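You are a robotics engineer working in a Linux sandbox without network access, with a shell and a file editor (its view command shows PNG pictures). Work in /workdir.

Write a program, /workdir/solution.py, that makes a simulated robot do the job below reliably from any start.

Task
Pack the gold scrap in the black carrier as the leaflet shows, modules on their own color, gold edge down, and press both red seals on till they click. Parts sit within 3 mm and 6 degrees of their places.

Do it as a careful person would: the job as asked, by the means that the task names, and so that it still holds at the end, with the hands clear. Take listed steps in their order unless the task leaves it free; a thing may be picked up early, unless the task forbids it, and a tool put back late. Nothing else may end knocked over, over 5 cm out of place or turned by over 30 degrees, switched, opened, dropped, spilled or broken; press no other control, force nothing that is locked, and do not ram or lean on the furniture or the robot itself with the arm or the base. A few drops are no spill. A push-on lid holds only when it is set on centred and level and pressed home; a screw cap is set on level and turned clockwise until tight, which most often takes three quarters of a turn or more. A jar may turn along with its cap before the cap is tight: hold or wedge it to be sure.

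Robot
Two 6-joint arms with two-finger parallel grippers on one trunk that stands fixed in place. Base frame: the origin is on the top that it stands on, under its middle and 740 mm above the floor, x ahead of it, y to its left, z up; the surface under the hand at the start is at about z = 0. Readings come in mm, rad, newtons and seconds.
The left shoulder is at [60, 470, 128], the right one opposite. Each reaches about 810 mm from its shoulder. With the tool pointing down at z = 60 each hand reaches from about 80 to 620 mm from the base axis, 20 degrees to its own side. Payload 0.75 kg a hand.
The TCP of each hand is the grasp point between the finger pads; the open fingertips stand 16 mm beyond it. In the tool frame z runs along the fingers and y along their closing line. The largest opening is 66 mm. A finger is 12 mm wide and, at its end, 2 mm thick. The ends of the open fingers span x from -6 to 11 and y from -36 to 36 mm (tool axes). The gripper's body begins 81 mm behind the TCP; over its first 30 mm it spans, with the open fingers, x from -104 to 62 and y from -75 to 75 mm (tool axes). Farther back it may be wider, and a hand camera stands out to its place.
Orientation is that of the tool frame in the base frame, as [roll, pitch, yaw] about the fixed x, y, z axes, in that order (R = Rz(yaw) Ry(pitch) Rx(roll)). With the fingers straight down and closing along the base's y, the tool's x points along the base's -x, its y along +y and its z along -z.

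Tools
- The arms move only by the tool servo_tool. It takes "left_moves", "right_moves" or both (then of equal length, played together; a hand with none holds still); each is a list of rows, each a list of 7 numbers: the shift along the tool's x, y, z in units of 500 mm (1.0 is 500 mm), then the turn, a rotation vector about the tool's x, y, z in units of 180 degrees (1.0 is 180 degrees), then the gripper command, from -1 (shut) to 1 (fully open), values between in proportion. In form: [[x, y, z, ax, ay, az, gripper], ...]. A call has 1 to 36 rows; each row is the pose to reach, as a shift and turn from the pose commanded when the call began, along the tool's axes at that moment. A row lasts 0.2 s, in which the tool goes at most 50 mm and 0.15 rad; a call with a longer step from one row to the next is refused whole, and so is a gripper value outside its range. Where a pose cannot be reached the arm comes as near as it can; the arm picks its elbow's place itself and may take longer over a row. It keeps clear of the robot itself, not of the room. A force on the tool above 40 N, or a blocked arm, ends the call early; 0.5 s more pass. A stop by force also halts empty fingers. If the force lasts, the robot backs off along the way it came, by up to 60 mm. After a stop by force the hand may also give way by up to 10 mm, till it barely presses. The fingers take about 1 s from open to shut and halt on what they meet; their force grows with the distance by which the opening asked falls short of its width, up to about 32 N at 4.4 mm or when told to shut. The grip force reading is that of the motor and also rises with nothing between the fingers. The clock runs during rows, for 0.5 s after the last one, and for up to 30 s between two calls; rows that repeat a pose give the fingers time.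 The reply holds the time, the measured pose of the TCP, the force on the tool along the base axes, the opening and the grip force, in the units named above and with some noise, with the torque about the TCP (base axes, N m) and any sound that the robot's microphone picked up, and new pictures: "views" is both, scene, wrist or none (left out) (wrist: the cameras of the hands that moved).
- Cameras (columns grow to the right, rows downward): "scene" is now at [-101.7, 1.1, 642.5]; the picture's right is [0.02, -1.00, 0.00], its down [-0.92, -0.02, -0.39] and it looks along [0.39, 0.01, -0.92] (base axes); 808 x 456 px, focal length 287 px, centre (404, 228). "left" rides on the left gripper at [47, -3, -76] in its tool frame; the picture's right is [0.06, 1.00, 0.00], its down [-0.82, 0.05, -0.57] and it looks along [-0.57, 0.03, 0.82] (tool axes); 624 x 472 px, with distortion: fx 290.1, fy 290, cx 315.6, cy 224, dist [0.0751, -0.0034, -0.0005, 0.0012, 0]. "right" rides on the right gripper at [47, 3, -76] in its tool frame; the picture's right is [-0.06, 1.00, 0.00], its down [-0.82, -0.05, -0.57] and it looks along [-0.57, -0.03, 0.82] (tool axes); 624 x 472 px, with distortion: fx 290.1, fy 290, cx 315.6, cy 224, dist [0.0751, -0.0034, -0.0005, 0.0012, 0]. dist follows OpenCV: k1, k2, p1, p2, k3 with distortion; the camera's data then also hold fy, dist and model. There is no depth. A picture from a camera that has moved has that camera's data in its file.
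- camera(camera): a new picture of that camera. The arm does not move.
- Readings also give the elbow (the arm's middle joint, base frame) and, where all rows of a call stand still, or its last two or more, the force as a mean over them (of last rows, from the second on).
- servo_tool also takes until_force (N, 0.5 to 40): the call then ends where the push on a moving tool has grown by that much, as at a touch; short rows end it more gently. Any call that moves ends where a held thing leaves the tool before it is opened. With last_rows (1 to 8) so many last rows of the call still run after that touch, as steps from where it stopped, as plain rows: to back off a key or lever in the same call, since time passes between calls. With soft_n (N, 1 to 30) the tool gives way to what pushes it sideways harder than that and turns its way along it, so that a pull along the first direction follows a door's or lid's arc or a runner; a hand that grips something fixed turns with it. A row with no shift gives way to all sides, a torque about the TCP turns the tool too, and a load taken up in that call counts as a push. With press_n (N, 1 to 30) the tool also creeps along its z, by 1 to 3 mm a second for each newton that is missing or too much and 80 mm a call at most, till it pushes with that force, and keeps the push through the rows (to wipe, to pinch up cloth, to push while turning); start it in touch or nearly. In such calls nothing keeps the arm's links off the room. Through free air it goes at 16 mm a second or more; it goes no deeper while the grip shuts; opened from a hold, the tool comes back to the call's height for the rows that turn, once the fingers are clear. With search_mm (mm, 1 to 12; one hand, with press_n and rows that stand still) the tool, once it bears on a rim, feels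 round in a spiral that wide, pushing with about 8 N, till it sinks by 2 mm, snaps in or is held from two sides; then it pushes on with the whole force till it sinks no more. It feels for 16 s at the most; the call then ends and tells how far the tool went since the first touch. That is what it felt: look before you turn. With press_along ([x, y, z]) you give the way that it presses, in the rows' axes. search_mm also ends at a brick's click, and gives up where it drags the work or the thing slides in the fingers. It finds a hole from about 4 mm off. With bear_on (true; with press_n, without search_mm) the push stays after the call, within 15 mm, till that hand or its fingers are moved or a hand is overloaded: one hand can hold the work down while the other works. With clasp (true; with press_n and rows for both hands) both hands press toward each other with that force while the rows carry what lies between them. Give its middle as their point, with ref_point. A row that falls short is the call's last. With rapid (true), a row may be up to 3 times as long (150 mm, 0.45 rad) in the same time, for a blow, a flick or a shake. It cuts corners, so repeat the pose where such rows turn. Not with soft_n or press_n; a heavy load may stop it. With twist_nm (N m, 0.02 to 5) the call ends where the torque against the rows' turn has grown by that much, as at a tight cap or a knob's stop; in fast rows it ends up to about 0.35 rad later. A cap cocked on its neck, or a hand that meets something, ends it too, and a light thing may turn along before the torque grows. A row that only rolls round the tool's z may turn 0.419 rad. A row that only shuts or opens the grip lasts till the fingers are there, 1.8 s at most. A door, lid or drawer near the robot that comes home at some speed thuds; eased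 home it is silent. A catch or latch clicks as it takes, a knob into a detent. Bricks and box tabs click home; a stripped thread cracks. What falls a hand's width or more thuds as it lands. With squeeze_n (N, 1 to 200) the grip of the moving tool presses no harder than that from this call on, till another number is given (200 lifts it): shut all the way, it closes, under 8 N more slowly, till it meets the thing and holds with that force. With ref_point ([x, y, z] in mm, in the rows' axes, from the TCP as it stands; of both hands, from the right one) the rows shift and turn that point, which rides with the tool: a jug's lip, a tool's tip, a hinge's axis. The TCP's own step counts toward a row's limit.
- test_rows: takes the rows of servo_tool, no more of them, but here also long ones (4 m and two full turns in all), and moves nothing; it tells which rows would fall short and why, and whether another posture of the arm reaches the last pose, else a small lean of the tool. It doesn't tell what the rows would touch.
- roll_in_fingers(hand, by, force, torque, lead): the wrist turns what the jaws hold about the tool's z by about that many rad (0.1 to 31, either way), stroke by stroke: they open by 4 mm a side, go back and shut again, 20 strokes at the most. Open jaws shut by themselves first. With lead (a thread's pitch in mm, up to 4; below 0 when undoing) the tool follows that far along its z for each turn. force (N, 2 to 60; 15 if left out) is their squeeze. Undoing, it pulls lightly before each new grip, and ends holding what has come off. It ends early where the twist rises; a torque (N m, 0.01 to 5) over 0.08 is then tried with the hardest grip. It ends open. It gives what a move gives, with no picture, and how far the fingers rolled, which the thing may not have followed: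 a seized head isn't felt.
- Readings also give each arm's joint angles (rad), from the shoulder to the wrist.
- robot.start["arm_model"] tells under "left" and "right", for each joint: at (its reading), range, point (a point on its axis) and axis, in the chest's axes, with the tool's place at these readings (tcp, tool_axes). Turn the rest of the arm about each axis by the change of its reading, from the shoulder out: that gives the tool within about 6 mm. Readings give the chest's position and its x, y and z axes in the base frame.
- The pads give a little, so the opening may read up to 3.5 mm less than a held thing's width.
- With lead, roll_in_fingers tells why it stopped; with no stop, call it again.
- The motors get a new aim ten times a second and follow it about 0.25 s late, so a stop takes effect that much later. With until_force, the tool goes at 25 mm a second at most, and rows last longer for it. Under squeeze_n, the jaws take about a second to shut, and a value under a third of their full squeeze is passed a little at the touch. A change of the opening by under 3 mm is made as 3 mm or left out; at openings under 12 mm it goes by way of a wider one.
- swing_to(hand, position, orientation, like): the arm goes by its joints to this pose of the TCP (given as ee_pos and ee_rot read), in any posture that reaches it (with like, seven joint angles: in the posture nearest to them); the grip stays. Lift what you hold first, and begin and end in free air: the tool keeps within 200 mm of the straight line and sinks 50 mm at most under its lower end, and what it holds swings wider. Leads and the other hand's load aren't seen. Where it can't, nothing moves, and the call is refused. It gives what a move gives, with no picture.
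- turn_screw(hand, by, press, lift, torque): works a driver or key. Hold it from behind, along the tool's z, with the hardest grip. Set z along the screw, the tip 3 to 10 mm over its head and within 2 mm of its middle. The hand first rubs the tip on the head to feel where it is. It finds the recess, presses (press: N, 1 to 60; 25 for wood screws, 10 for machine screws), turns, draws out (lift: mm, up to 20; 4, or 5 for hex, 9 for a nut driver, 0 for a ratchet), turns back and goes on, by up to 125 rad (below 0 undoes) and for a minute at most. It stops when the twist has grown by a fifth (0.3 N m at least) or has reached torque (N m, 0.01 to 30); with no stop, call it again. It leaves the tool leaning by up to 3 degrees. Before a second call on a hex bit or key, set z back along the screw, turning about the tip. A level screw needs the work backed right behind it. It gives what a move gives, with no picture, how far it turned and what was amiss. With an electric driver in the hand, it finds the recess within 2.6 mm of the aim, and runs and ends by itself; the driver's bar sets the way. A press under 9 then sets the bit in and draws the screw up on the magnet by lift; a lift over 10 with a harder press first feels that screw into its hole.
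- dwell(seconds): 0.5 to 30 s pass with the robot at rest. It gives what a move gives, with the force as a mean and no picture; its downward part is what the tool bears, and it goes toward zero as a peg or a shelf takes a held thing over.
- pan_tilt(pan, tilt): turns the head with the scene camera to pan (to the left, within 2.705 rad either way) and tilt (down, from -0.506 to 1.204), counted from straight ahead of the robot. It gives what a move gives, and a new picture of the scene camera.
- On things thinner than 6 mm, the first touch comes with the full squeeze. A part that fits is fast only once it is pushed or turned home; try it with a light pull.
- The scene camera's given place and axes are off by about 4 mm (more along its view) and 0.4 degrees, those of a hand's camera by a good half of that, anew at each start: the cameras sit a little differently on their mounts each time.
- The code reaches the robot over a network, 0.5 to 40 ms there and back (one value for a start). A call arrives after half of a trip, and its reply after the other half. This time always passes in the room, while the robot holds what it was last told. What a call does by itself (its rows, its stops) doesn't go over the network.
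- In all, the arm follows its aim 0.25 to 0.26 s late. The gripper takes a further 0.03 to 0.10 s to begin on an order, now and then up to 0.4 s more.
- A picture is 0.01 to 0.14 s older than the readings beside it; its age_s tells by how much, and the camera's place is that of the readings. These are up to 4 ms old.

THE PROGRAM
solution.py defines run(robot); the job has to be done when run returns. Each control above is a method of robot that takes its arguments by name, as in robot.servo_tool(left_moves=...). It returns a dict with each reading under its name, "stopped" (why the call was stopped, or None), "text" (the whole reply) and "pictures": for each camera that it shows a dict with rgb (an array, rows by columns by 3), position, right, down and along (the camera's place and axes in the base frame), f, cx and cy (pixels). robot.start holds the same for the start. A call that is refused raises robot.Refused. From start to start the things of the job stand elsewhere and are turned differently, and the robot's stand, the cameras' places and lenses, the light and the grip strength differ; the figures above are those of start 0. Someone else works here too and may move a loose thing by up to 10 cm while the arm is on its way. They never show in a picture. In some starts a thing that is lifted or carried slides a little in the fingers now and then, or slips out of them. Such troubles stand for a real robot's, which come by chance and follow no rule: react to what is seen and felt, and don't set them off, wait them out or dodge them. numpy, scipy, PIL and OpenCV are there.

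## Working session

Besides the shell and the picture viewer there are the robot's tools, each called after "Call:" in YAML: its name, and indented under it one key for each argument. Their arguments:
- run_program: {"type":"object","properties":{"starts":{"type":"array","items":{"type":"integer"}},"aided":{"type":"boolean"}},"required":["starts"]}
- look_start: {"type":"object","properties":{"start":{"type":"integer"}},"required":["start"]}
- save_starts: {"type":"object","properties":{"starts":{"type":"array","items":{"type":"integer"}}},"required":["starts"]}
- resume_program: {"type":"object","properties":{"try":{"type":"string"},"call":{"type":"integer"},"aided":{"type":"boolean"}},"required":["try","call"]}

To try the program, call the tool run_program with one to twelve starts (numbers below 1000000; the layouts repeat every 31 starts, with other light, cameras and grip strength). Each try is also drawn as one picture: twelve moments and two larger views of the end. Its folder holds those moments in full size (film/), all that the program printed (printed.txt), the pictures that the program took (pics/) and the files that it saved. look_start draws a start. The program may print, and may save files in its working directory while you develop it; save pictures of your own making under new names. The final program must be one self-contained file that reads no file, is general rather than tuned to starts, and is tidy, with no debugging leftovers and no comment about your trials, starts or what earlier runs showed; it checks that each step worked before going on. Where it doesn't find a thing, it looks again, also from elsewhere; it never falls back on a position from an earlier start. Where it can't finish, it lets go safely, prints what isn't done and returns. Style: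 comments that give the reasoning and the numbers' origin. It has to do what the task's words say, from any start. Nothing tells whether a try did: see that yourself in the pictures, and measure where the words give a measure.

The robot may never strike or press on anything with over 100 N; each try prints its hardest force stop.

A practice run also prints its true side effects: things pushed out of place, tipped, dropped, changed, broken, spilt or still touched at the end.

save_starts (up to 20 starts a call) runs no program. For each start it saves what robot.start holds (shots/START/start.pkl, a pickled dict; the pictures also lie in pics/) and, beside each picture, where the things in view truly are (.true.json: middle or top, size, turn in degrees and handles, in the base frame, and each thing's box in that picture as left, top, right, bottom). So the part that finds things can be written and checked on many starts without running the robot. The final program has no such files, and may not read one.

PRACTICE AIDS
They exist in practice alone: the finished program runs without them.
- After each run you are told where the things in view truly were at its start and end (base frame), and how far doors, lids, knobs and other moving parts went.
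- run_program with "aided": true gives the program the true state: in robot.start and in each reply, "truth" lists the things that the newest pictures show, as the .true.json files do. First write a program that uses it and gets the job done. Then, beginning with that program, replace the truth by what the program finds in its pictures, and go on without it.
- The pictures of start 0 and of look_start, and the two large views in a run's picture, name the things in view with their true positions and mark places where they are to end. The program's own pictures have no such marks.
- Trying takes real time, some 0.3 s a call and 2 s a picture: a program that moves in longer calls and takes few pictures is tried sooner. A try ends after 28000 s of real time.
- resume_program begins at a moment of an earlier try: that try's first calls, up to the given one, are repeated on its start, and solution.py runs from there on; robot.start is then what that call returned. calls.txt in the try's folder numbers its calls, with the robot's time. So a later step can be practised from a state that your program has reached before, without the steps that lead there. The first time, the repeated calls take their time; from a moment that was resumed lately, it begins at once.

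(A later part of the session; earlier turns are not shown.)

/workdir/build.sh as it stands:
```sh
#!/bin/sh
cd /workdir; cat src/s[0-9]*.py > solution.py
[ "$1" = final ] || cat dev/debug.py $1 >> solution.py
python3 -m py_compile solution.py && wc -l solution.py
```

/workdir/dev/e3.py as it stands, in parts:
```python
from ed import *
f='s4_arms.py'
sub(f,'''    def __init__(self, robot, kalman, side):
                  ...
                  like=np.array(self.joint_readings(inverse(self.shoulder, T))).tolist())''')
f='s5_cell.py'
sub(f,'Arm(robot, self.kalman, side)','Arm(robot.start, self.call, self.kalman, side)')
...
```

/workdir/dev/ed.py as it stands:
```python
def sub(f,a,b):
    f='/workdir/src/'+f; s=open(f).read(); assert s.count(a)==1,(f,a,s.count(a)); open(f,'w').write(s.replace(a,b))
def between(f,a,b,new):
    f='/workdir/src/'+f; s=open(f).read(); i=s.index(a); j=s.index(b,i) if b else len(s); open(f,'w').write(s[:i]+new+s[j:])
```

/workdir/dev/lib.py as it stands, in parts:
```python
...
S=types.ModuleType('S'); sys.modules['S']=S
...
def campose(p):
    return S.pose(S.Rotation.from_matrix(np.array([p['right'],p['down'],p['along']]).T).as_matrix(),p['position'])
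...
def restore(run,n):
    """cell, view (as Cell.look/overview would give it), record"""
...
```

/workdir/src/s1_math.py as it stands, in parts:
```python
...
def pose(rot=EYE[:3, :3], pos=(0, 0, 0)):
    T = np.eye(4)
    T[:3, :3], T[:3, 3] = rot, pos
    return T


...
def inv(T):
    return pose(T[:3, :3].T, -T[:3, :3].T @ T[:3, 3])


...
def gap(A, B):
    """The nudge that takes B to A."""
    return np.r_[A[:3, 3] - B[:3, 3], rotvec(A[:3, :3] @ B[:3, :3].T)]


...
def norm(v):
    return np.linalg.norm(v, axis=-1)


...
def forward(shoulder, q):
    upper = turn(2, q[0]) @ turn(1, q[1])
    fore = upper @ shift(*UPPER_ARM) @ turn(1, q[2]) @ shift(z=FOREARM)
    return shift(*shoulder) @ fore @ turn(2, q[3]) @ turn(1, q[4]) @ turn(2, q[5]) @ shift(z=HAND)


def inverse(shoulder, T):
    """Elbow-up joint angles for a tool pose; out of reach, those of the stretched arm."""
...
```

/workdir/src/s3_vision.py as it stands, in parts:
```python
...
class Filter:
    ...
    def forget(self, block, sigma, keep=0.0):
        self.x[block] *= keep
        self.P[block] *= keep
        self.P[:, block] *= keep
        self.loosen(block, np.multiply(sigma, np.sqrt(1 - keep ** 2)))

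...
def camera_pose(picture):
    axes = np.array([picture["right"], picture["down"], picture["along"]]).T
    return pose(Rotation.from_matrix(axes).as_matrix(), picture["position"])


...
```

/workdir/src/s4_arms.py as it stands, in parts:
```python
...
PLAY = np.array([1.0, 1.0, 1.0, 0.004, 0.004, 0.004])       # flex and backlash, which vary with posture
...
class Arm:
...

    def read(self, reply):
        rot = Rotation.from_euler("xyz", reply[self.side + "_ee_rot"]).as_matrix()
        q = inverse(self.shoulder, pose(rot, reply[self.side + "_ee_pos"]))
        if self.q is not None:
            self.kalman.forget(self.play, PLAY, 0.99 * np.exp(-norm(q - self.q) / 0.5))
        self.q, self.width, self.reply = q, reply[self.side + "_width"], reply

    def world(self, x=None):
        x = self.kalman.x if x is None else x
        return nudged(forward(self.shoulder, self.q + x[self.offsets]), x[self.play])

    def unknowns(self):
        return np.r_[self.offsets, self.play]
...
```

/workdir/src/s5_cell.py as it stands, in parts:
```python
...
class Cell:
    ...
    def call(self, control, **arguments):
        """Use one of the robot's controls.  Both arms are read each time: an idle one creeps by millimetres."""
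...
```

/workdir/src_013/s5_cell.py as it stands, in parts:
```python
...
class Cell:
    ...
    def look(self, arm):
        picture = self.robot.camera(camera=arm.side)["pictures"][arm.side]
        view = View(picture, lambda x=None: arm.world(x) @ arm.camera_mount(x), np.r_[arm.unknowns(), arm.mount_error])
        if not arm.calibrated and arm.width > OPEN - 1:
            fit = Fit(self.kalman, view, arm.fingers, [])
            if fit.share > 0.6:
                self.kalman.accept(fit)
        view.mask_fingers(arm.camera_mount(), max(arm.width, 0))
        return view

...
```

```bash
cd /workdir; cat dev/debug.py dev/lib.py dev/lg.sh dev/ed.py; ls dev runs
```

```text
# ============================ development only ===============================
import pickle, time, traceback, os
np.set_printoptions(suppress=True, precision=2, linewidth=220)
_LOG = open('log.txt', 'w'); _D = dict(cell=None, n=0, calls=0, t=0.0, truth=None, depth=0)
def L(*a): print(f"{_D['t']:6.1f} #{_D['calls']}", *a, file=_LOG, flush=True)
class _Rob:
    def __init__(s, r): s._r = r; s.start = r.start; s.Refused = r.Refused
    def __getattr__(s, name):
        f = getattr(s._r, name)
        def g(**kw):
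            try: r = f(**kw)
            except Exception as e: L('   !!', name, 'refused', e); raise
            _D['calls'] += 1; _D['t'] = r.get('time', _D['t'])
            if r.get('pictures'): _D['truth'] = r.get('truth'); _D['pic'] = list(r['pictures'].values())[0]
            odd = [l for l in r['text'].split('\n') if l and not l.startswith(('left_', 'right_', 'chest', 'head', 'time', 'truth', 'left joints allow', 'right joints allow', 'stops so far', 'stopped in'))]
            if name not in ('camera', 'pan_tilt') and (odd or r['stopped']): L('   !!', name, r['stopped'], odd)
            return r
        return g
class _P(pickle.Pickler):
    def persistent_id(s, o):
        if isinstance(o, _Rob) or getattr(o, '__name__', '') == 'call': return 'robot'
        if isinstance(o, Shape): return 'shape ' + next((k for k, v in SHAPES.items() if v is o), '')
        if isinstance(o, type) and o.__module__ == __name__: return 'class ' + o.__name__
def _name(t): return f"{t.kind}{[u for u in _D['cell'].things if u.kind == t.kind].index(t) if t in _D['cell'].things else '?'}"
def _fmt(T):
    return f"{T[:3, 3].round(1)} yaw {np.degrees(np.arctan2(T[1, 0], T[0, 0])):.1f} tilt {np.degrees(np.arccos(np.clip(T[2, 2], -1, 1))):.1f}"
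_NM = {'carrier': 'shipping carrier', 'green module': 'memory module', 'blue module': 'memory module', 'large chip': 'large ceramic chip', 'small chip': 'small ceramic chip', 'bar': 'keeper bar', 'lid': 'carrier lid', 'seal': 'press seal'}
_H = {'carrier': 26, 'green module': 15, 'blue module': 15, 'large chip': 4, 'small chip': 4, 'bar': 7.8, 'lid': 37, 'seal': 8.3}
def _truth(t):
    tr = _D['truth']
    if not tr or t.kind not in _NM: return ''
    tr = [o for o in (tr if isinstance(tr, list) else tr['things']) if o['name'] == _NM[t.kind]]
    if not tr: return ''
    c = apply(t.world(), [0, 0, _H[t.kind]]); o = min(tr, key=lambda o: norm(c - o['centre']))
    return f"ERR {(c - o['centre']).round(1)} true yaw {o['yaw']} tilt {o['tilt']}"
def _overlay(view, extra=()):
    im = (255 * (view.rgb[:, :, ::-1] / 255.) ** 0.65).astype('uint8').copy(); ts = _D['cell'].things + [t for t in extra if t not in _D['cell'].things]
    for t in ts:
        rows, uv, n = view.outline(t.shape, inv(view.world()) @ t.world(), [(inv(view.world()) @ o.world(), o.shape.boxes) for o in ts if o is not t])
        for u in uv: im[int(round(u[1])), int(round(u[0]))] = (0, 255, 255)
    cv2.imwrite(f"ov{view.n:03d}.jpg", im, [cv2.IMWRITE_JPEG_QUALITY, 93])
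def _wrap(cls, name, before=None, after=None):
    f = getattr(cls, name)
    def g(s, *a, **k):
        if before: before(s, *a, **k)
        r = f(s, *a, **k)
        if after: after(r, s, *a, **k)
        return r
    setattr(cls, name, g)
def _snap(view, cell, arm=None, **k):
    _D['n'] += 1; view.n = _D['n']; side = arm.side if isinstance(arm, Arm) else 'scene'
    keep = [a.reply for a in cell.arms]
    for a in cell.arms: a.reply = None
    pic = dict(_D['pic']); pic['rgb'] = cv2.imencode('.png', pic['rgb'])[1]
    with open(f"st{view.n:03d}.pkl", 'wb') as f: _P(f).dump(dict(cell=cell, side=side, pic=pic, truth=_D['truth'], call=_D['calls']))
    for a, r in zip(cell.arms, keep): a.reply = r
    L(f"  look {view.n} {side}"); _overlay(view)
_wrap(Cell, 'look', after=_snap); _wrap(Cell, 'overview', after=_snap)
_wrap(Cell, '__init__', before=lambda s, r: _D.update(cell=s))
_FITS = []
_wrap(Fit, '__init__', after=lambda r, s, *a, **k: _FITS.append(f"{s.hits}/{s.expected}e{s.evidence:.1f}s{getattr(s, 'surprise', 0):.1f}"))
def _tr(r, cell, view, t, *a, **k):
    L(f"   {'ok  ' if r else 'FAIL'} {_name(t)} {' '.join(_FITS[-4:])} {_fmt(t.world())}", f"nudge {cell.kalman.x[t.block] * [1, 1, 1, 57.3, 57.3, 57.3]}" if isinstance(t.parent, Arm) else '', _truth(t)); _overlay(view, [t])
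for n in ('track', 'detect'): _wrap(Cell, n, before=lambda *a, **k: _FITS.clear(), after=_tr)
def _ap(r, arm, T, *a, **k): L(f"  approach {arm.side[0]} miss {gap(arm.world(), T) * [1, 1, 1, 1e3, 1e3, 1e3]} lead {(arm.lead * 1e3).round(0)} q2 {arm.q[2]:.2f}")
_wrap(Arm, 'approach', after=_ap)
_wrap(Arm, 'grip', after=lambda r, arm, o: L(f"  grip {arm.side[0]} {o:.0f} -> {arm.width} F {arm.reply[arm.side + '_grasp_force']}"))
def _mf(r, s, t, seat):
    arm = t.parent if isinstance(t.parent, Arm) else None
    L(f"  misfit {r.mean(0).round(1)} z {r[:, 2].round(1)}", f"F {arm.reply[arm.side + '_force']} w {arm.width} aim-q {gap(arm.aim, forward(arm.shoulder, arm.q + arm.lead))[:3].round(1)}" if arm else '')
_wrap(Packer, 'misfit', after=_mf)
if hasattr(Packer, 'report'): _wrap(Packer, 'report', before=lambda s, t, seat, seen: s.misfit(t, seat))
def _arg(a):
    if isinstance(a, Arm): return a.side
    if isinstance(a, Thing): return _name(a)
    if isinstance(a, Grasp): return f"G({apply(a.T, TIP).round(0)} z {a.T[:3, 2]} x {a.T[:3, 0]})"
    if isinstance(a, np.ndarray) and a.shape == (4, 4): return _fmt(a)
    return str(a)[:60]
for cls, names in ((Packer, 'pack take set_down hand_over insert release verify regroup'), (Cell, 'park find hunt calibrate')):
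    for n in names.split():
        if hasattr(cls, n): _wrap(cls, n, before=lambda s, *a, n=n, **k: None if n == 'park' and a[0].parked else L(n.upper() if n == 'pack' else n, *map(_arg, a)))
_wrap(Trouble, '__init__', before=lambda s, *a: L('TROUBLE', *a))
_run = run
def run(robot):
    t0 = time.time()
    try: _run(_Rob(robot))
    except Exception: traceback.print_exc(limit=-4); L(traceback.format_exc())
    L('END real', round(time.time() - t0), 'cpu', round(time.process_time()), [(a.side, (a.kalman.x[a.offsets] * 1e3).round(0), a.kalman.x[a.mount_error]) for a in _D['cell'].arms])
"""loads the src parts as one module S, plus truth and drawing helpers"""
import glob,types,json,pickle,sys,time,numpy as np,cv2
sys.path.insert(0,'/workdir/dev')
from vw import *
np.set_printoptions(suppress=True,precision=2,linewidth=200)
S=types.ModuleType('S'); sys.modules['S']=S
for f in sorted(glob.glob('/workdir/src/s[0-9]*.py')): exec(compile(open(f).read(),f,'exec'),S.__dict__)
NAMES={'shipping carrier':'carrier','memory module':'module','large ceramic chip':'large chip','small ceramic chip':'small chip','keeper bar':'bar','carrier lid':'lid','press seal':'seal','packing leaflet':'leaflet'}
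def shot(s):
    return pickle.load(open(f'/workdir/shots/{s}/start.pkl','rb')),json.load(open(f'/workdir/shots/{s}/pics/000_scene.true.json'))['things']
def campose(p):
    return S.pose(S.Rotation.from_matrix(np.array([p['right'],p['down'],p['along']]).T).as_matrix(),p['position'])
def yaw(T): return np.degrees(np.arctan2(T[1,0],T[0,0]))
def overlay(view,things,k=1,g=0.7,col=(0,255,255)):
    im=cv2.resize(gam(np.ascontiguousarray(view.rgb[:,:,::-1]),g),None,fx=k,fy=k,interpolation=cv2.INTER_CUBIC)
    for t in things:
        X=S.inv(view.world())@t.world()
        rows,uv,n=view.outline(t.shape,X,[(S.inv(view.world())@o.world(),o.shape.boxes) for o in things if o is not t],masked=t.kind!='fingers')
        for u in uv: cv2.circle(im,tuple(int(round(c)) for c in (u+.5)*k-.5),0 if k<2 else 1,col,-1)
    return im
class _U(pickle.Unpickler):
    def persistent_load(s,p):
        if p=='robot': return None
        k,n=p.split(' ',1)
        return getattr(S,n) if k=='class' else S.SHAPES.get(n)
def restore(run,n):
    """cell, view (as Cell.look/overview would give it), record"""
    d=_U(open(glob.glob(f'/workdir/runs/{run}*')[0]+f'/st{n:03d}.pkl','rb')).load(); c=d['cell']; p=d['pic']; p['rgb']=cv2.imdecode(p['rgb'],1)
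    if d['side']=='scene':
        C=S.camera_pose(p); v=S.View(p,lambda x=None:C@S.nudged(S.EYE,(c.kalman.x if x is None else x)[c.head_error]),c.head_error)
    else:
        a=d['arm']=c.arms[d['side']=='right']
        v=S.View(p,lambda x=None:a.world(x)@a.camera_mount(x),np.r_[a.unknowns(),a.mount_error]); v.mask_fingers(a.camera_mount(),max(a.width,0))
    return c,v,d
def fmt(T): return f"{T[:3,3].round(1)} yaw {yaw(T):.1f} tilt {np.degrees(np.arccos(np.clip(T[2,2],-1,1))):.1f}"
#!/bin/sh
# lg.sh run from to : compact log
f=$(ls -d /workdir/runs/$1* | head -1)/log.txt
awk -v a=${2:-0} -v b=${3:-99999} '$1+0>=a && $1+0<=b && $2 ~ /^#/' $f | sed -E 's/^ *([0-9]+)\.[0-9] #[0-9]+ +/\1 /; s/\[ +/[/g; s/ +/ /g; s/\. / /g; s/ \]/]/g; s/ module/M/g; s/ chip/C/g; s/ tilt 0.0//; s/true yaw/ty/; s/-0 /0 /g' | cut -c1-${W:-190}
def sub(f,a,b):
    f='/workdir/src/'+f; s=open(f).read(); assert s.count(a)==1,(f,a,s.count(a)); open(f,'w').write(s.replace(a,b))
def between(f,a,b,new):
    f='/workdir/src/'+f; s=open(f).read(); i=s.index(a); j=s.index(b,i) if b else len(s); open(f,'w').write(s[:i]+new+s[j:])
dev:
base.py
car.pkl
car1.py
car2.py
car3.py
col.py
debug.py
e1.py
e2.py
e3.py
ed.py
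fing.py
fit0.py
fr.py
fr2.py
fr3.py
fr4.py
fr5.py
geo.py
geo2.py
geo3.py
k1.py
kin.py
leaf.py
lg.sh
lib.py
m2.py
mounts.pkl
ov.py
t.py
t1.py
t10.py
t11.py
t12.py
t13.py
t1b.py
t2.py
t3.py
t4.py
t5.py
t6.py
t7.py
t8.py
t9.py
vw.py
z1.py

runs:
003_start0
004_start8
005_start3
005_start8
006_start8
007_start8
008_start3
008_start8
009_start21
009_start25
009_start7
010_start0
011_start0
012_start3
012_start8
013_start0
013_start13
014_start0
014_start1
014_start13
014_start4
```

```bash
cd /workdir; ./build.sh; cat layouts.txt | head -40
```

```text
1752 solution.py
--- 0
   shipping carrier [336.0, 168.0, 52.0] (310,-80,26|-90)
   memory module [4.0, 133.0, 30.0] (285,-435,23|-90) (285,-409,23|-90) (285,-383,23|-90) (285,-357,23|-90) (285,-331,23|-90) (285,-305,23|-90)
   large ceramic chip [49.0, 49.0, 8.0] (430,-415,20|-90) (434,-272,20|-92)
   small ceramic chip [35.0, 35.0, 8.0] (432,-473,20|-91) (429,-336,20|-79)
   keeper bar [140.0, 16.0, 16.0] (470,-26,8|-88)
   carrier lid [332.0, 158.0, 74.0] (213,278,37|-171)
   press seal [18.0, 18.0, 17.0] (198,-75,9|100) (181,93,9|-101)
   packing leaflet [420.0, 193.0, 265.0] (603,-30,133|-92)
--- 1
   shipping carrier [336.0, 168.0, 52.0] (165,169,26|171)
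   memory module [4.0, 133.0, 30.0] (235,-185,23|-90) (235,-159,23|-90) (235,-133,23|-90) (235,-107,23|-90) (235,-81,23|-90) (235,-55,23|-90)
   large ceramic chip [49.0, 49.0, 8.0] (380,-165,20|-90) (382,-27,20|-90)
   small ceramic chip [35.0, 35.0, 8.0] (384,-228,20|-82) (378,-100,20|-86)
   keeper bar [140.0, 16.0, 16.0] (383,200,8|-90)
   carrier lid [332.0, 158.0, 74.0] (384,552,37|-26)
   press seal [18.0, 18.0, 17.0] (275,8,9|-83) (379,84,9|77)
   packing leaflet [420.0, 193.0, 265.0] (569,170,133|-90)
--- 2
   shipping carrier [336.0, 168.0, 52.0] (293,-64,26|-88)
   memory module [4.0, 133.0, 30.0] (285,-435,23|-90) (285,-409,23|-90) (285,-383,23|-90) (285,-357,23|-90) (285,-331,23|-90) (285,-305,23|-90)
   large ceramic chip [49.0, 49.0, 8.0] (430,-415,20|-90) (435,-265,20|-94)
   small ceramic chip [35.0, 35.0, 8.0] (426,-474,20|-85) (418,-343,20|-94)
   keeper bar [140.0, 16.0, 16.0] (466,64,8|-69)
   carrier lid [332.0, 158.0, 74.0] (401,325,37|136)
   press seal [18.0, 18.0, 17.0] (410,-163,9|-84) (439,-107,9|-34)
   packing leaflet [420.0, 193.0, 265.0] (619,-80,133|-90)
--- 3
   shipping carrier [336.0, 168.0, 52.0] (284,-33,26|-97)
   memory module [4.0, 133.0, 30.0] (285,-385,23|-90) (285,-359,23|-90) (285,-333,23|-90) (285,-307,23|-90) (285,-281,23|-90) (285,-255,23|-90)
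   large ceramic chip [49.0, 49.0, 8.0] (430,-365,20|-90) (430,-220,20|-90)
   small ceramic chip [35.0, 35.0, 8.0] (430,-430,20|-90) (433,-291,20|-90)
   keeper bar [140.0, 16.0, 16.0] (426,82,8|-87)
   carrier lid [332.0, 158.0, 74.0] (419,274,37|-1)
   press seal [18.0, 18.0, 17.0] (436,-55,9|45) (474,131,9|68)
   packing leaflet [420.0, 193.0, 265.0] (614,-87,133|-93)
--- 4
   shipping carrier [336.0, 168.0, 52.0] (204,29,26|-89)
   memory module [4.0, 133.0, 30.0] (185,-335,23|-90) (185,-309,23|-90) (185,-283,23|-90) (185,-257,23|-90) (185,-231,23|-90) (185,-205,23|-90)
   large ceramic chip [49.0, 49.0, 8.0] (330,-315,20|-90) (330,-170,20|-90)
```

Call:
run_program:
  starts: [13,4,1,8,21,25]
  aided: true

```text
start 13: the program ran to its end; ended at 15 s after 6 calls; force stops 0; side effects: none; picture: runs/015_start13/film.png
truly, at the start (base frame, mm): shipping carrier middle [211.0, -60.0, 26.0], turned -89.0 degrees; memory module middle [285.0, -331.0, 23.0], turned -90.0 degrees; memory module middle [285.0, -409.0, 23.0], turned -90.0 degrees; memory module middle [285.0, -357.0, 23.0], turned -90.0 degrees; memory module middle [285.0, -435.0, 23.0], turned -90.0 degrees; memory module middle [285.0, -305.0, 23.0], turned -90.0 degrees; memory module middle [285.0, -383.0, 23.0], turned -90.0 degrees; large ceramic chip middle [430.0, -270.0, 20.0], turned -90.0 degrees; large ceramic chip middle [431.0, -413.0, 20.0], turned -95.0 degrees; small ceramic chip middle [426.0, -347.0, 20.0], turned -94.0 degrees; small ceramic chip middle [430.0, -482.0, 20.0], turned -89.0 degrees; keeper bar middle [394.0, -127.0, 8.0], turned 52.0 degrees; carrier lid middle [312.0, 280.0, 37.0], turned 1.0 degrees; press seal middle [331.0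, 3.0, 9.0], turned -110.0 degrees; press seal middle [579.0, -326.0, 9.0], turned -114.0 degrees
truly, at the end (base frame, mm): shipping carrier middle [211.0, -60.0, 26.0], turned -89.0 degrees; memory module middle [285.0, -331.0, 23.0], turned -90.0 degrees; memory module middle [285.0, -409.0, 23.0], turned -90.0 degrees; memory module middle [285.0, -357.0, 23.0], turned -90.0 degrees; memory module middle [285.0, -435.0, 23.0], turned -90.0 degrees; memory module middle [285.0, -305.0, 23.0], turned -90.0 degrees; memory module middle [285.0, -383.0, 23.0], turned -90.0 degrees; large ceramic chip middle [430.0, -270.0, 20.0], turned -90.0 degrees; large ceramic chip middle [431.0, -413.0, 20.0], turned -95.0 degrees; small ceramic chip middle [426.0, -347.0, 20.0], turned -94.0 degrees; small ceramic chip middle [430.0, -482.0, 20.0], turned -89.0 degrees; keeper bar middle [394.0, -127.0, 8.0], turned 52.0 degrees; carrier lid middle [312.0, 280.0, 37.0], turned 1.0 degrees; press seal middle [331.0, 3.0, 9.0], turned -110.0 degrees; press seal middle [579.0, -326.0, 9.0], turned -114.0 degrees; packing leaflet middle [599.0, -80.0, 133.0], turned -90.0 degrees
Traceback (most recent call last):
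  File "solution.py", line 1710, in g
    r = f(s, *a, **k)
  File "solution.py", line 1016, in look
    picture = self.call("camera", camera=arm.side)["pictures"][arm.side]
              ~~~~~~~~~^^^^^^^^^^^^^^^^^^^^^^^^^^^
  File "solution.py", line 946, in call
    arm.read(reply)
    ~~~~~~~~^^^^^^^
  File "solution.py", line 780, in read
    rot = Rotation.from_euler("xyz", reply[self.side + "_ee_rot"]).as_matrix()
                                     ~~~~~^^^^^^^^^^^^^^^^^^^^^^^
KeyError: 'left_ee_rot'

start 4: the program ran to its end; ended at 16 s after 6 calls; force stops 0; side effects: none; picture: runs/015_start4/film.png
truly, at the start (base frame, mm): shipping carrier middle [204.0, 29.0, 26.0], turned -89.0 degrees; memory module middle [185.0, -231.0, 23.0], turned -90.0 degrees; memory module middle [185.0, -309.0, 23.0], turned -90.0 degrees; memory module middle [185.0, -257.0, 23.0], turned -90.0 degrees; memory module middle [185.0, -335.0, 23.0], turned -90.0 degrees; memory module middle [185.0, -205.0, 23.0], turned -90.0 degrees; memory module middle [185.0, -283.0, 23.0], turned -90.0 degrees; large ceramic chip middle [330.0, -170.0, 20.0], turned -90.0 degrees; large ceramic chip middle [330.0, -315.0, 20.0], turned -90.0 degrees; small ceramic chip middle [335.0, -245.0, 20.0], turned -107.0 degrees; small ceramic chip middle [331.0, -378.0, 20.0], turned -78.0 degrees; keeper bar middle [357.0, 54.0, 8.0], turned -75.0 degrees; carrier lid middle [381.0, 409.0, 37.0], turned 90.0 degrees; press seal middle [53.0, -140.0, 9.0], turned 151.0 degrees; press seal middle [275.0, -316.0, 9.0], turned 166.0 degrees; packing leaflet middle [502.0, -41.0, 133.0], turned -88.0 degrees
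truly, at the end (base frame, mm): shipping carrier middle [204.0, 29.0, 26.0], turned -89.0 degrees; memory module middle [185.0, -231.0, 23.0], turned -90.0 degrees; memory module middle [185.0, -309.0, 23.0], turned -90.0 degrees; memory module middle [185.0, -257.0, 23.0], turned -90.0 degrees; memory module middle [185.0, -335.0, 23.0], turned -90.0 degrees; memory module middle [185.0, -205.0, 23.0], turned -90.0 degrees; memory module middle [185.0, -283.0, 23.0], turned -90.0 degrees; large ceramic chip middle [330.0, -170.0, 20.0], turned -90.0 degrees; large ceramic chip middle [330.0, -315.0, 20.0], turned -90.0 degrees; small ceramic chip middle [335.0, -245.0, 20.0], turned -107.0 degrees; small ceramic chip middle [331.0, -378.0, 20.0], turned -78.0 degrees; keeper bar middle [357.0, 54.0, 8.0], turned -75.0 degrees; carrier lid middle [381.0, 409.0, 37.0], turned 90.0 degrees; press seal middle [53.0, -140.0, 9.0], turned 151.0 degrees; press seal middle [275.0, -316.0, 9.0], turned 166.0 degrees; packing leaflet middle [502.0, -41.0, 133.0], turned -88.0 degrees
Traceback (most recent call last):
  File "solution.py", line 1710, in g
    r = f(s, *a, **k)
  File "solution.py", line 1016, in look
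    picture = self.call("camera", camera=arm.side)["pictures"][arm.side]
              ~~~~~~~~~^^^^^^^^^^^^^^^^^^^^^^^^^^^
  File "solution.py", line 946, in call
    arm.read(reply)
    ~~~~~~~~^^^^^^^
  File "solution.py", line 780, in read
    rot = Rotation.from_euler("xyz", reply[self.side + "_ee_rot"]).as_matrix()
                                     ~~~~~^^^^^^^^^^^^^^^^^^^^^^^
KeyError: 'left_ee_rot'

start 1: the program ran to its end; ended at 14 s after 5 calls; force stops 0; side effects: none; picture: runs/015_start1/film.png
truly, at the start (base frame, mm): shipping carrier middle [165.0, 169.0, 26.0], turned 171.0 degrees; memory module middle [235.0, -81.0, 23.0], turned -90.0 degrees; memory module middle [235.0, -159.0, 23.0], turned -90.0 degrees; memory module middle [235.0, -107.0, 23.0], turned -90.0 degrees; memory module middle [235.0, -185.0, 23.0], turned -90.0 degrees; memory module middle [235.0, -55.0, 23.0], turned -90.0 degrees; memory module middle [235.0, -133.0, 23.0], turned -90.0 degrees; large ceramic chip middle [382.0, -27.0, 20.0], turned -90.0 degrees; large ceramic chip middle [380.0, -165.0, 20.0], turned -90.0 degrees; small ceramic chip middle [378.0, -100.0, 20.0], turned -86.0 degrees; small ceramic chip middle [384.0, -228.0, 20.0], turned -82.0 degrees; keeper bar middle [383.0, 200.0, 8.0], turned -90.0 degrees; carrier lid middle [384.0, 552.0, 37.0], turned -26.0 degrees; press seal middle [275.0, 8.0, 9.0], turned -83.0 degrees; press seal middle [379.0, 84.0, 9.0], turned 77.0 degrees; packing leaflet middle [569.0, 170.0, 133.0], turned -90.0 degrees
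truly, at the end (base frame, mm): shipping carrier middle [165.0, 169.0, 26.0], turned 171.0 degrees; memory module middle [235.0, -81.0, 23.0], turned -90.0 degrees; memory module middle [235.0, -159.0, 23.0], turned -90.0 degrees; memory module middle [235.0, -107.0, 23.0], turned -90.0 degrees; memory module middle [235.0, -185.0, 23.0], turned -90.0 degrees; memory module middle [235.0, -55.0, 23.0], turned -90.0 degrees; memory module middle [235.0, -133.0, 23.0], turned -90.0 degrees; large ceramic chip middle [382.0, -27.0, 20.0], turned -90.0 degrees; large ceramic chip middle [380.0, -165.0, 20.0], turned -90.0 degrees; small ceramic chip middle [378.0, -100.0, 20.0], turned -86.0 degrees; small ceramic chip middle [384.0, -228.0, 20.0], turned -82.0 degrees; keeper bar middle [383.0, 200.0, 8.0], turned -90.0 degrees; carrier lid middle [384.0, 552.0, 37.0], turned -26.0 degrees; press seal middle [275.0, 8.0, 9.0], turned -83.0 degrees; press seal middle [379.0, 84.0, 9.0], turned 77.0 degrees; packing leaflet middle [569.0, 170.0, 133.0], turned -90.0 degrees
Traceback (most recent call last):
  File "solution.py", line 1710, in g
    r = f(s, *a, **k)
  File "solution.py", line 1016, in look
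    picture = self.call("camera", camera=arm.side)["pictures"][arm.side]
              ~~~~~~~~~^^^^^^^^^^^^^^^^^^^^^^^^^^^
  File "solution.py", line 946, in call
    arm.read(reply)
    ~~~~~~~~^^^^^^^
  File "solution.py", line 780, in read
    rot = Rotation.from_euler("xyz", reply[self.side + "_ee_rot"]).as_matrix()
                                     ~~~~~^^^^^^^^^^^^^^^^^^^^^^^
KeyError: 'left_ee_rot'

start 8: the program ran to its end; ended at 17 s after 6 calls; force stops 0; side effects: none; picture: runs/015_start8/film.png
truly, at the start (base frame, mm): shipping carrier middle [197.0, 30.0, 26.0], turned -102.0 degrees; memory module middle [285.0, -231.0, 23.0], turned -90.0 degrees; memory module middle [285.0, -309.0, 23.0], turned -90.0 degrees; memory module middle [285.0, -257.0, 23.0], turned -90.0 degrees; memory module middle [285.0, -335.0, 23.0], turned -90.0 degrees; memory module middle [285.0, -205.0, 23.0], turned -90.0 degrees; memory module middle [285.0, -283.0, 23.0], turned -90.0 degrees; large ceramic chip middle [435.0, -172.0, 20.0], turned -94.0 degrees; large ceramic chip middle [425.0, -312.0, 20.0], turned -92.0 degrees; small ceramic chip middle [430.0, -245.0, 20.0], turned -90.0 degrees; small ceramic chip middle [436.0, -383.0, 20.0], turned -78.0 degrees; keeper bar middle [379.0, 119.0, 8.0], turned -76.0 degrees; carrier lid middle [330.0, 382.0, 37.0], turned -169.0 degrees; press seal middle [451.0, 4.0, 9.0], turned -109.0 degrees; press seal middle [633.0, -241.0, 9.0], turned -82.0 degrees; packing leaflet middle [619.0, 20.0, 133.0], turned -90.0 degrees
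truly, at the end (base frame, mm): shipping carrier middle [197.0, 30.0, 26.0], turned -102.0 degrees; memory module middle [285.0, -231.0, 23.0], turned -90.0 degrees; memory module middle [285.0, -309.0, 23.0], turned -90.0 degrees; memory module middle [285.0, -257.0, 23.0], turned -90.0 degrees; memory module middle [285.0, -335.0, 23.0], turned -90.0 degrees; memory module middle [285.0, -205.0, 23.0], turned -90.0 degrees; memory module middle [285.0, -283.0, 23.0], turned -90.0 degrees; large ceramic chip middle [435.0, -172.0, 20.0], turned -94.0 degrees; large ceramic chip middle [425.0, -312.0, 20.0], turned -92.0 degrees; small ceramic chip middle [430.0, -245.0, 20.0], turned -90.0 degrees; small ceramic chip middle [436.0, -383.0, 20.0], turned -78.0 degrees; keeper bar middle [379.0, 119.0, 8.0], turned -76.0 degrees; carrier lid middle [330.0, 382.0, 37.0], turned -169.0 degrees; press seal middle [633.0, -241.0, 9.0], turned -82.0 degrees; packing leaflet middle [619.0, 20.0, 133.0], turned -90.0 degrees
Traceback (most recent call last):
  File "solution.py", line 1710, in g
    r = f(s, *a, **k)
  File "solution.py", line 1016, in look
    picture = self.call("camera", camera=arm.side)["pictures"][arm.side]
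              ~~~~~~~~~^^^^^^^^^^^^^^^^^^^^^^^^^^^
  File "solution.py", line 946, in call
    arm.read(reply)
    ~~~~~~~~^^^^^^^
  File "solution.py", line 780, in read
    rot = Rotation.from_euler("xyz", reply[self.side + "_ee_rot"]).as_matrix()
                                     ~~~~~^^^^^^^^^^^^^^^^^^^^^^^
KeyError: 'left_ee_rot'

start 21: the program ran to its end; ended at 16 s after 6 calls; force stops 0; side effects: none; picture: runs/015_start21/film.png
truly, at the start (base frame, mm): shipping carrier middle [173.0, 23.0, 26.0], turned -79.0 degrees; memory module middle [285.0, -231.0, 23.0], turned -90.0 degrees; memory module middle [285.0, -309.0, 23.0], turned -90.0 degrees; memory module middle [285.0, -257.0, 23.0], turned -90.0 degrees; memory module middle [285.0, -335.0, 23.0], turned -90.0 degrees; memory module middle [285.0, -205.0, 23.0], turned -90.0 degrees; memory module middle [285.0, -283.0, 23.0], turned -90.0 degrees; large ceramic chip middle [430.0, -170.0, 20.0], turned -90.0 degrees; large ceramic chip middle [433.0, -319.0, 20.0], turned -95.0 degrees; small ceramic chip middle [430.0, -260.0, 19.0], turned -84.0 degrees; small ceramic chip middle [445.0, -384.0, 19.0], turned -91.0 degrees; keeper bar middle [372.0, 158.0, 8.0], turned -47.0 degrees; carrier lid middle [333.0, 337.0, 37.0], turned 177.0 degrees; press seal middle [452.0, 22.0, 9.0], turned 140.0 degrees; press seal middle [490.0, -103.0, 9.0], turned -155.0 degrees; packing leaflet middle [619.0, 20.0, 133.0], turned -90.0 degrees
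truly, at the end (base frame, mm): shipping carrier middle [173.0, 23.0, 26.0], turned -79.0 degrees; memory module middle [285.0, -231.0, 23.0], turned -90.0 degrees; memory module middle [285.0, -309.0, 23.0], turned -90.0 degrees; memory module middle [285.0, -257.0, 23.0], turned -90.0 degrees; memory module middle [285.0, -335.0, 23.0], turned -90.0 degrees; memory module middle [285.0, -205.0, 23.0], turned -90.0 degrees; memory module middle [285.0, -283.0, 23.0], turned -90.0 degrees; large ceramic chip middle [430.0, -170.0, 20.0], turned -90.0 degrees; large ceramic chip middle [433.0, -319.0, 20.0], turned -95.0 degrees; small ceramic chip middle [430.0, -260.0, 19.0], turned -84.0 degrees; small ceramic chip middle [445.0, -384.0, 19.0], turned -91.0 degrees; keeper bar middle [372.0, 158.0, 8.0], turned -47.0 degrees; carrier lid middle [333.0, 337.0, 37.0], turned 177.0 degrees; press seal middle [452.0, 22.0, 9.0], turned 140.0 degrees; press seal middle [490.0, -103.0, 9.0], turned -155.0 degrees
Traceback (most recent call last):
  File "solution.py", line 1710, in g
    r = f(s, *a, **k)
  File "solution.py", line 1016, in look
    picture = self.call("camera", camera=arm.side)["pictures"][arm.side]
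              ~~~~~~~~~^^^^^^^^^^^^^^^^^^^^^^^^^^^
  File "solution.py", line 946, in call
    arm.read(reply)
    ~~~~~~~~^^^^^^^
  File "solution.py", line 780, in read
    rot = Rotation.from_euler("xyz", reply[self.side + "_ee_rot"]).as_matrix()
                                     ~~~~~^^^^^^^^^^^^^^^^^^^^^^^
KeyError: 'left_ee_rot'

start 25: the program ran to its end; ended at 17 s after 6 calls; force stops 0; side effects: none; picture: runs/015_start25/film.png
truly, at the start (base frame, mm): shipping carrier middle [282.0, -104.0, 26.0], turned 171.0 degrees; memory module middle [285.0, -331.0, 23.0], turned -90.0 degrees; memory module middle [285.0, -409.0, 23.0], turned -90.0 degrees; memory module middle [285.0, -357.0, 23.0], turned -90.0 degrees; memory module middle [285.0, -435.0, 23.0], turned -90.0 degrees; memory module middle [285.0, -305.0, 23.0], turned -90.0 degrees; memory module middle [285.0, -383.0, 23.0], turned -90.0 degrees; large ceramic chip middle [428.0, -278.0, 20.0], turned -83.0 degrees; large ceramic chip middle [431.0, -420.0, 20.0], turned -93.0 degrees; small ceramic chip middle [435.0, -363.0, 17.0], turned -86.0 degrees; small ceramic chip middle [420.0, -481.0, 20.0], turned -95.0 degrees; keeper bar middle [225.0, 72.0, 8.0], turned -5.0 degrees; carrier lid middle [226.0, 269.0, 37.0], turned -179.0 degrees; press seal middle [450.0, 92.0, 9.0], turned -78.0 degrees; press seal middle [504.0, -270.0, 9.0], turned -147.0 degrees
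truly, at the end (base frame, mm): shipping carrier middle [282.0, -104.0, 26.0], turned 171.0 degrees; memory module middle [285.0, -331.0, 23.0], turned -90.0 degrees; memory module middle [285.0, -409.0, 23.0], turned -90.0 degrees; memory module middle [285.0, -357.0, 23.0], turned -90.0 degrees; memory module middle [285.0, -435.0, 23.0], turned -90.0 degrees; memory module middle [285.0, -305.0, 23.0], turned -90.0 degrees; memory module middle [285.0, -383.0, 23.0], turned -90.0 degrees; large ceramic chip middle [428.0, -278.0, 20.0], turned -83.0 degrees; large ceramic chip middle [431.0, -420.0, 20.0], turned -93.0 degrees; small ceramic chip middle [435.0, -363.0, 17.0], turned -86.0 degrees; small ceramic chip middle [420.0, -481.0, 20.0], turned -95.0 degrees; keeper bar middle [225.0, 72.0, 8.0], turned -5.0 degrees; carrier lid middle [226.0, 269.0, 37.0], turned -179.0 degrees; press seal middle [450.0, 92.0, 9.0], turned -78.0 degrees; press seal middle [504.0, -270.0, 9.0], turned -147.0 degrees; packing leaflet middle [600.0, 4.0, 133.0], turned -89.0 degrees
Traceback (most recent call last):
  File "solution.py", line 1710, in g
    r = f(s, *a, **k)
  File "solution.py", line 1016, in look
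    picture = self.call("camera", camera=arm.side)["pictures"][arm.side]
              ~~~~~~~~~^^^^^^^^^^^^^^^^^^^^^^^^^^^
  File "solution.py", line 946, in call
    arm.read(reply)
    ~~~~~~~~^^^^^^^
  File "solution.py", line 780, in read
    rot = Rotation.from_euler("xyz", reply[self.side + "_ee_rot"]).as_matrix()
                                     ~~~~~^^^^^^^^^^^^^^^^^^^^^^^
KeyError: 'left_ee_rot'
```

```bash
cd /workdir/dev; cat > t14.py <<'E'
from lib import *
for n in (20,21,22,23,40,41,42,43,100,101,102,103):
    c,v,d=restore('014_start13',n)
    if d['side']=='scene': continue
    a=d['arm']; T=campose(d['pic'])@S.inv(a.mount)
    print(n,d['side'],S.gap(T,S.forward(a.shoulder,a.q))*[1,1,1,1e3,1e3,1e3], d['pic'].get('age_s'))
print({k:v for k,v in d['pic'].items() if k!='rgb'})
E
python3 t14.py
```

```text
20 right [-0.22  0.15 -0.14  0.93  0.12 -0.09] 0.081
21 left [-2.25  1.61 -3.35  3.05  8.16 -2.18] 0.098
22 right [-0.02 -0.2  -0.06 -0.51 -0.02  0.21] 0.089
23 left [-2.37  1.62 -3.46  3.27  8.37 -2.43] 0.083
40 right [-1.52 -2.44 -3.22 -5.69  5.05 -0.73] 0.078
41 left [ 0.25 -0.62  0.05 -0.46 -0.61  0.74] 0.097
42 left [ 0.4  -0.17  0.41 -0.63 -3.25  1.5 ] 0.079
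43 right [-0.48 -1.4  -0.25 -0.51 -1.3  -1.34] 0.096
100 right [ 0.06 -0.22 -0.33 -0.78  0.71 -1.43] 0.068
101 left [ 0.8  -0.25 -0.72 -2.07  1.25  3.83] 0.096
102 right [ 0.04 -0.12 -0.21 -0.63  0.05 -1.46] 0.1
103 left [ 1.11 -0.66 -0.46 -2.8   0.84  3.77] 0.095
{'position': array([239.8, 161.3, 121.5]), 'right': array([ 0.99, -0.1 , -0.08]), 'down': array([ 0.07, -0.18,  0.98]), 'along': array([-0.11, -0.98, -0.17]), 'f': 290.1, 'cx': 315.6, 'cy': 224.0, 'fy': 290.0, 'dist': array([ 0.08, -0.  , -0.  ,  0.  ,  0.  ]), 'model': 'radial', 'age_s': 0.095}
```

```bash
cd /workdir/dev; cat > e4.py <<'E'
from ed import *
between('s4_arms.py','    def read(self, reply):','    def world(self','''    def read(self, reply):
        rot = Rotation.from_euler("xyz", reply[self.side + "_ee_rot"]).as_matrix()
        self.locate(pose(rot, reply[self.side + "_ee_pos"]))
        self.width, self.reply = reply[self.side + "_width"], reply

    def locate(self, reading):
        q = inverse(self.shoulder, reading)
        if self.q is not None:
            self.kalman.forget(self.play, PLAY, 0.99 * np.exp(-norm(q - self.q) / 0.5))
        self.q = q

''')
sub('s5_cell.py','''        picture = self.call("camera", camera=arm.side)["pictures"][arm.side]
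''','''        picture = self.robot.camera(camera=arm.side)["pictures"][arm.side]
        arm.locate(camera_pose(picture) @ inv(arm.mount))
''')
E
python3 e4.py; cd ..; ./build.sh; cat runs/014_start13/calls.txt | head -12; grep -n "pan_tilt" -A3 runs/014_start13/calls.txt | head
```

```text
1757 solution.py
1 1.3 s swing_to
2 2.8 s swing_to
3 4.0 s pan_tilt
4 13.7 s servo_tool
5 13.7 s camera
6 16.9 s servo_tool
7 16.9 s camera
8 21.4 s servo_tool
9 23.7 s servo_tool
10 24.5 s swing_to
11 28.3 s servo_tool
12 28.3 s camera
3:3 4.0 s pan_tilt
4-4 13.7 s servo_tool
5-5 13.7 s camera
6-6 16.9 s servo_tool
--
592:592 811.7 s pan_tilt
593:593 816.0 s pan_tilt
594-594 823.9 s servo_tool
595-595 824.8 s servo_tool
596-596 824.8 s camera
```

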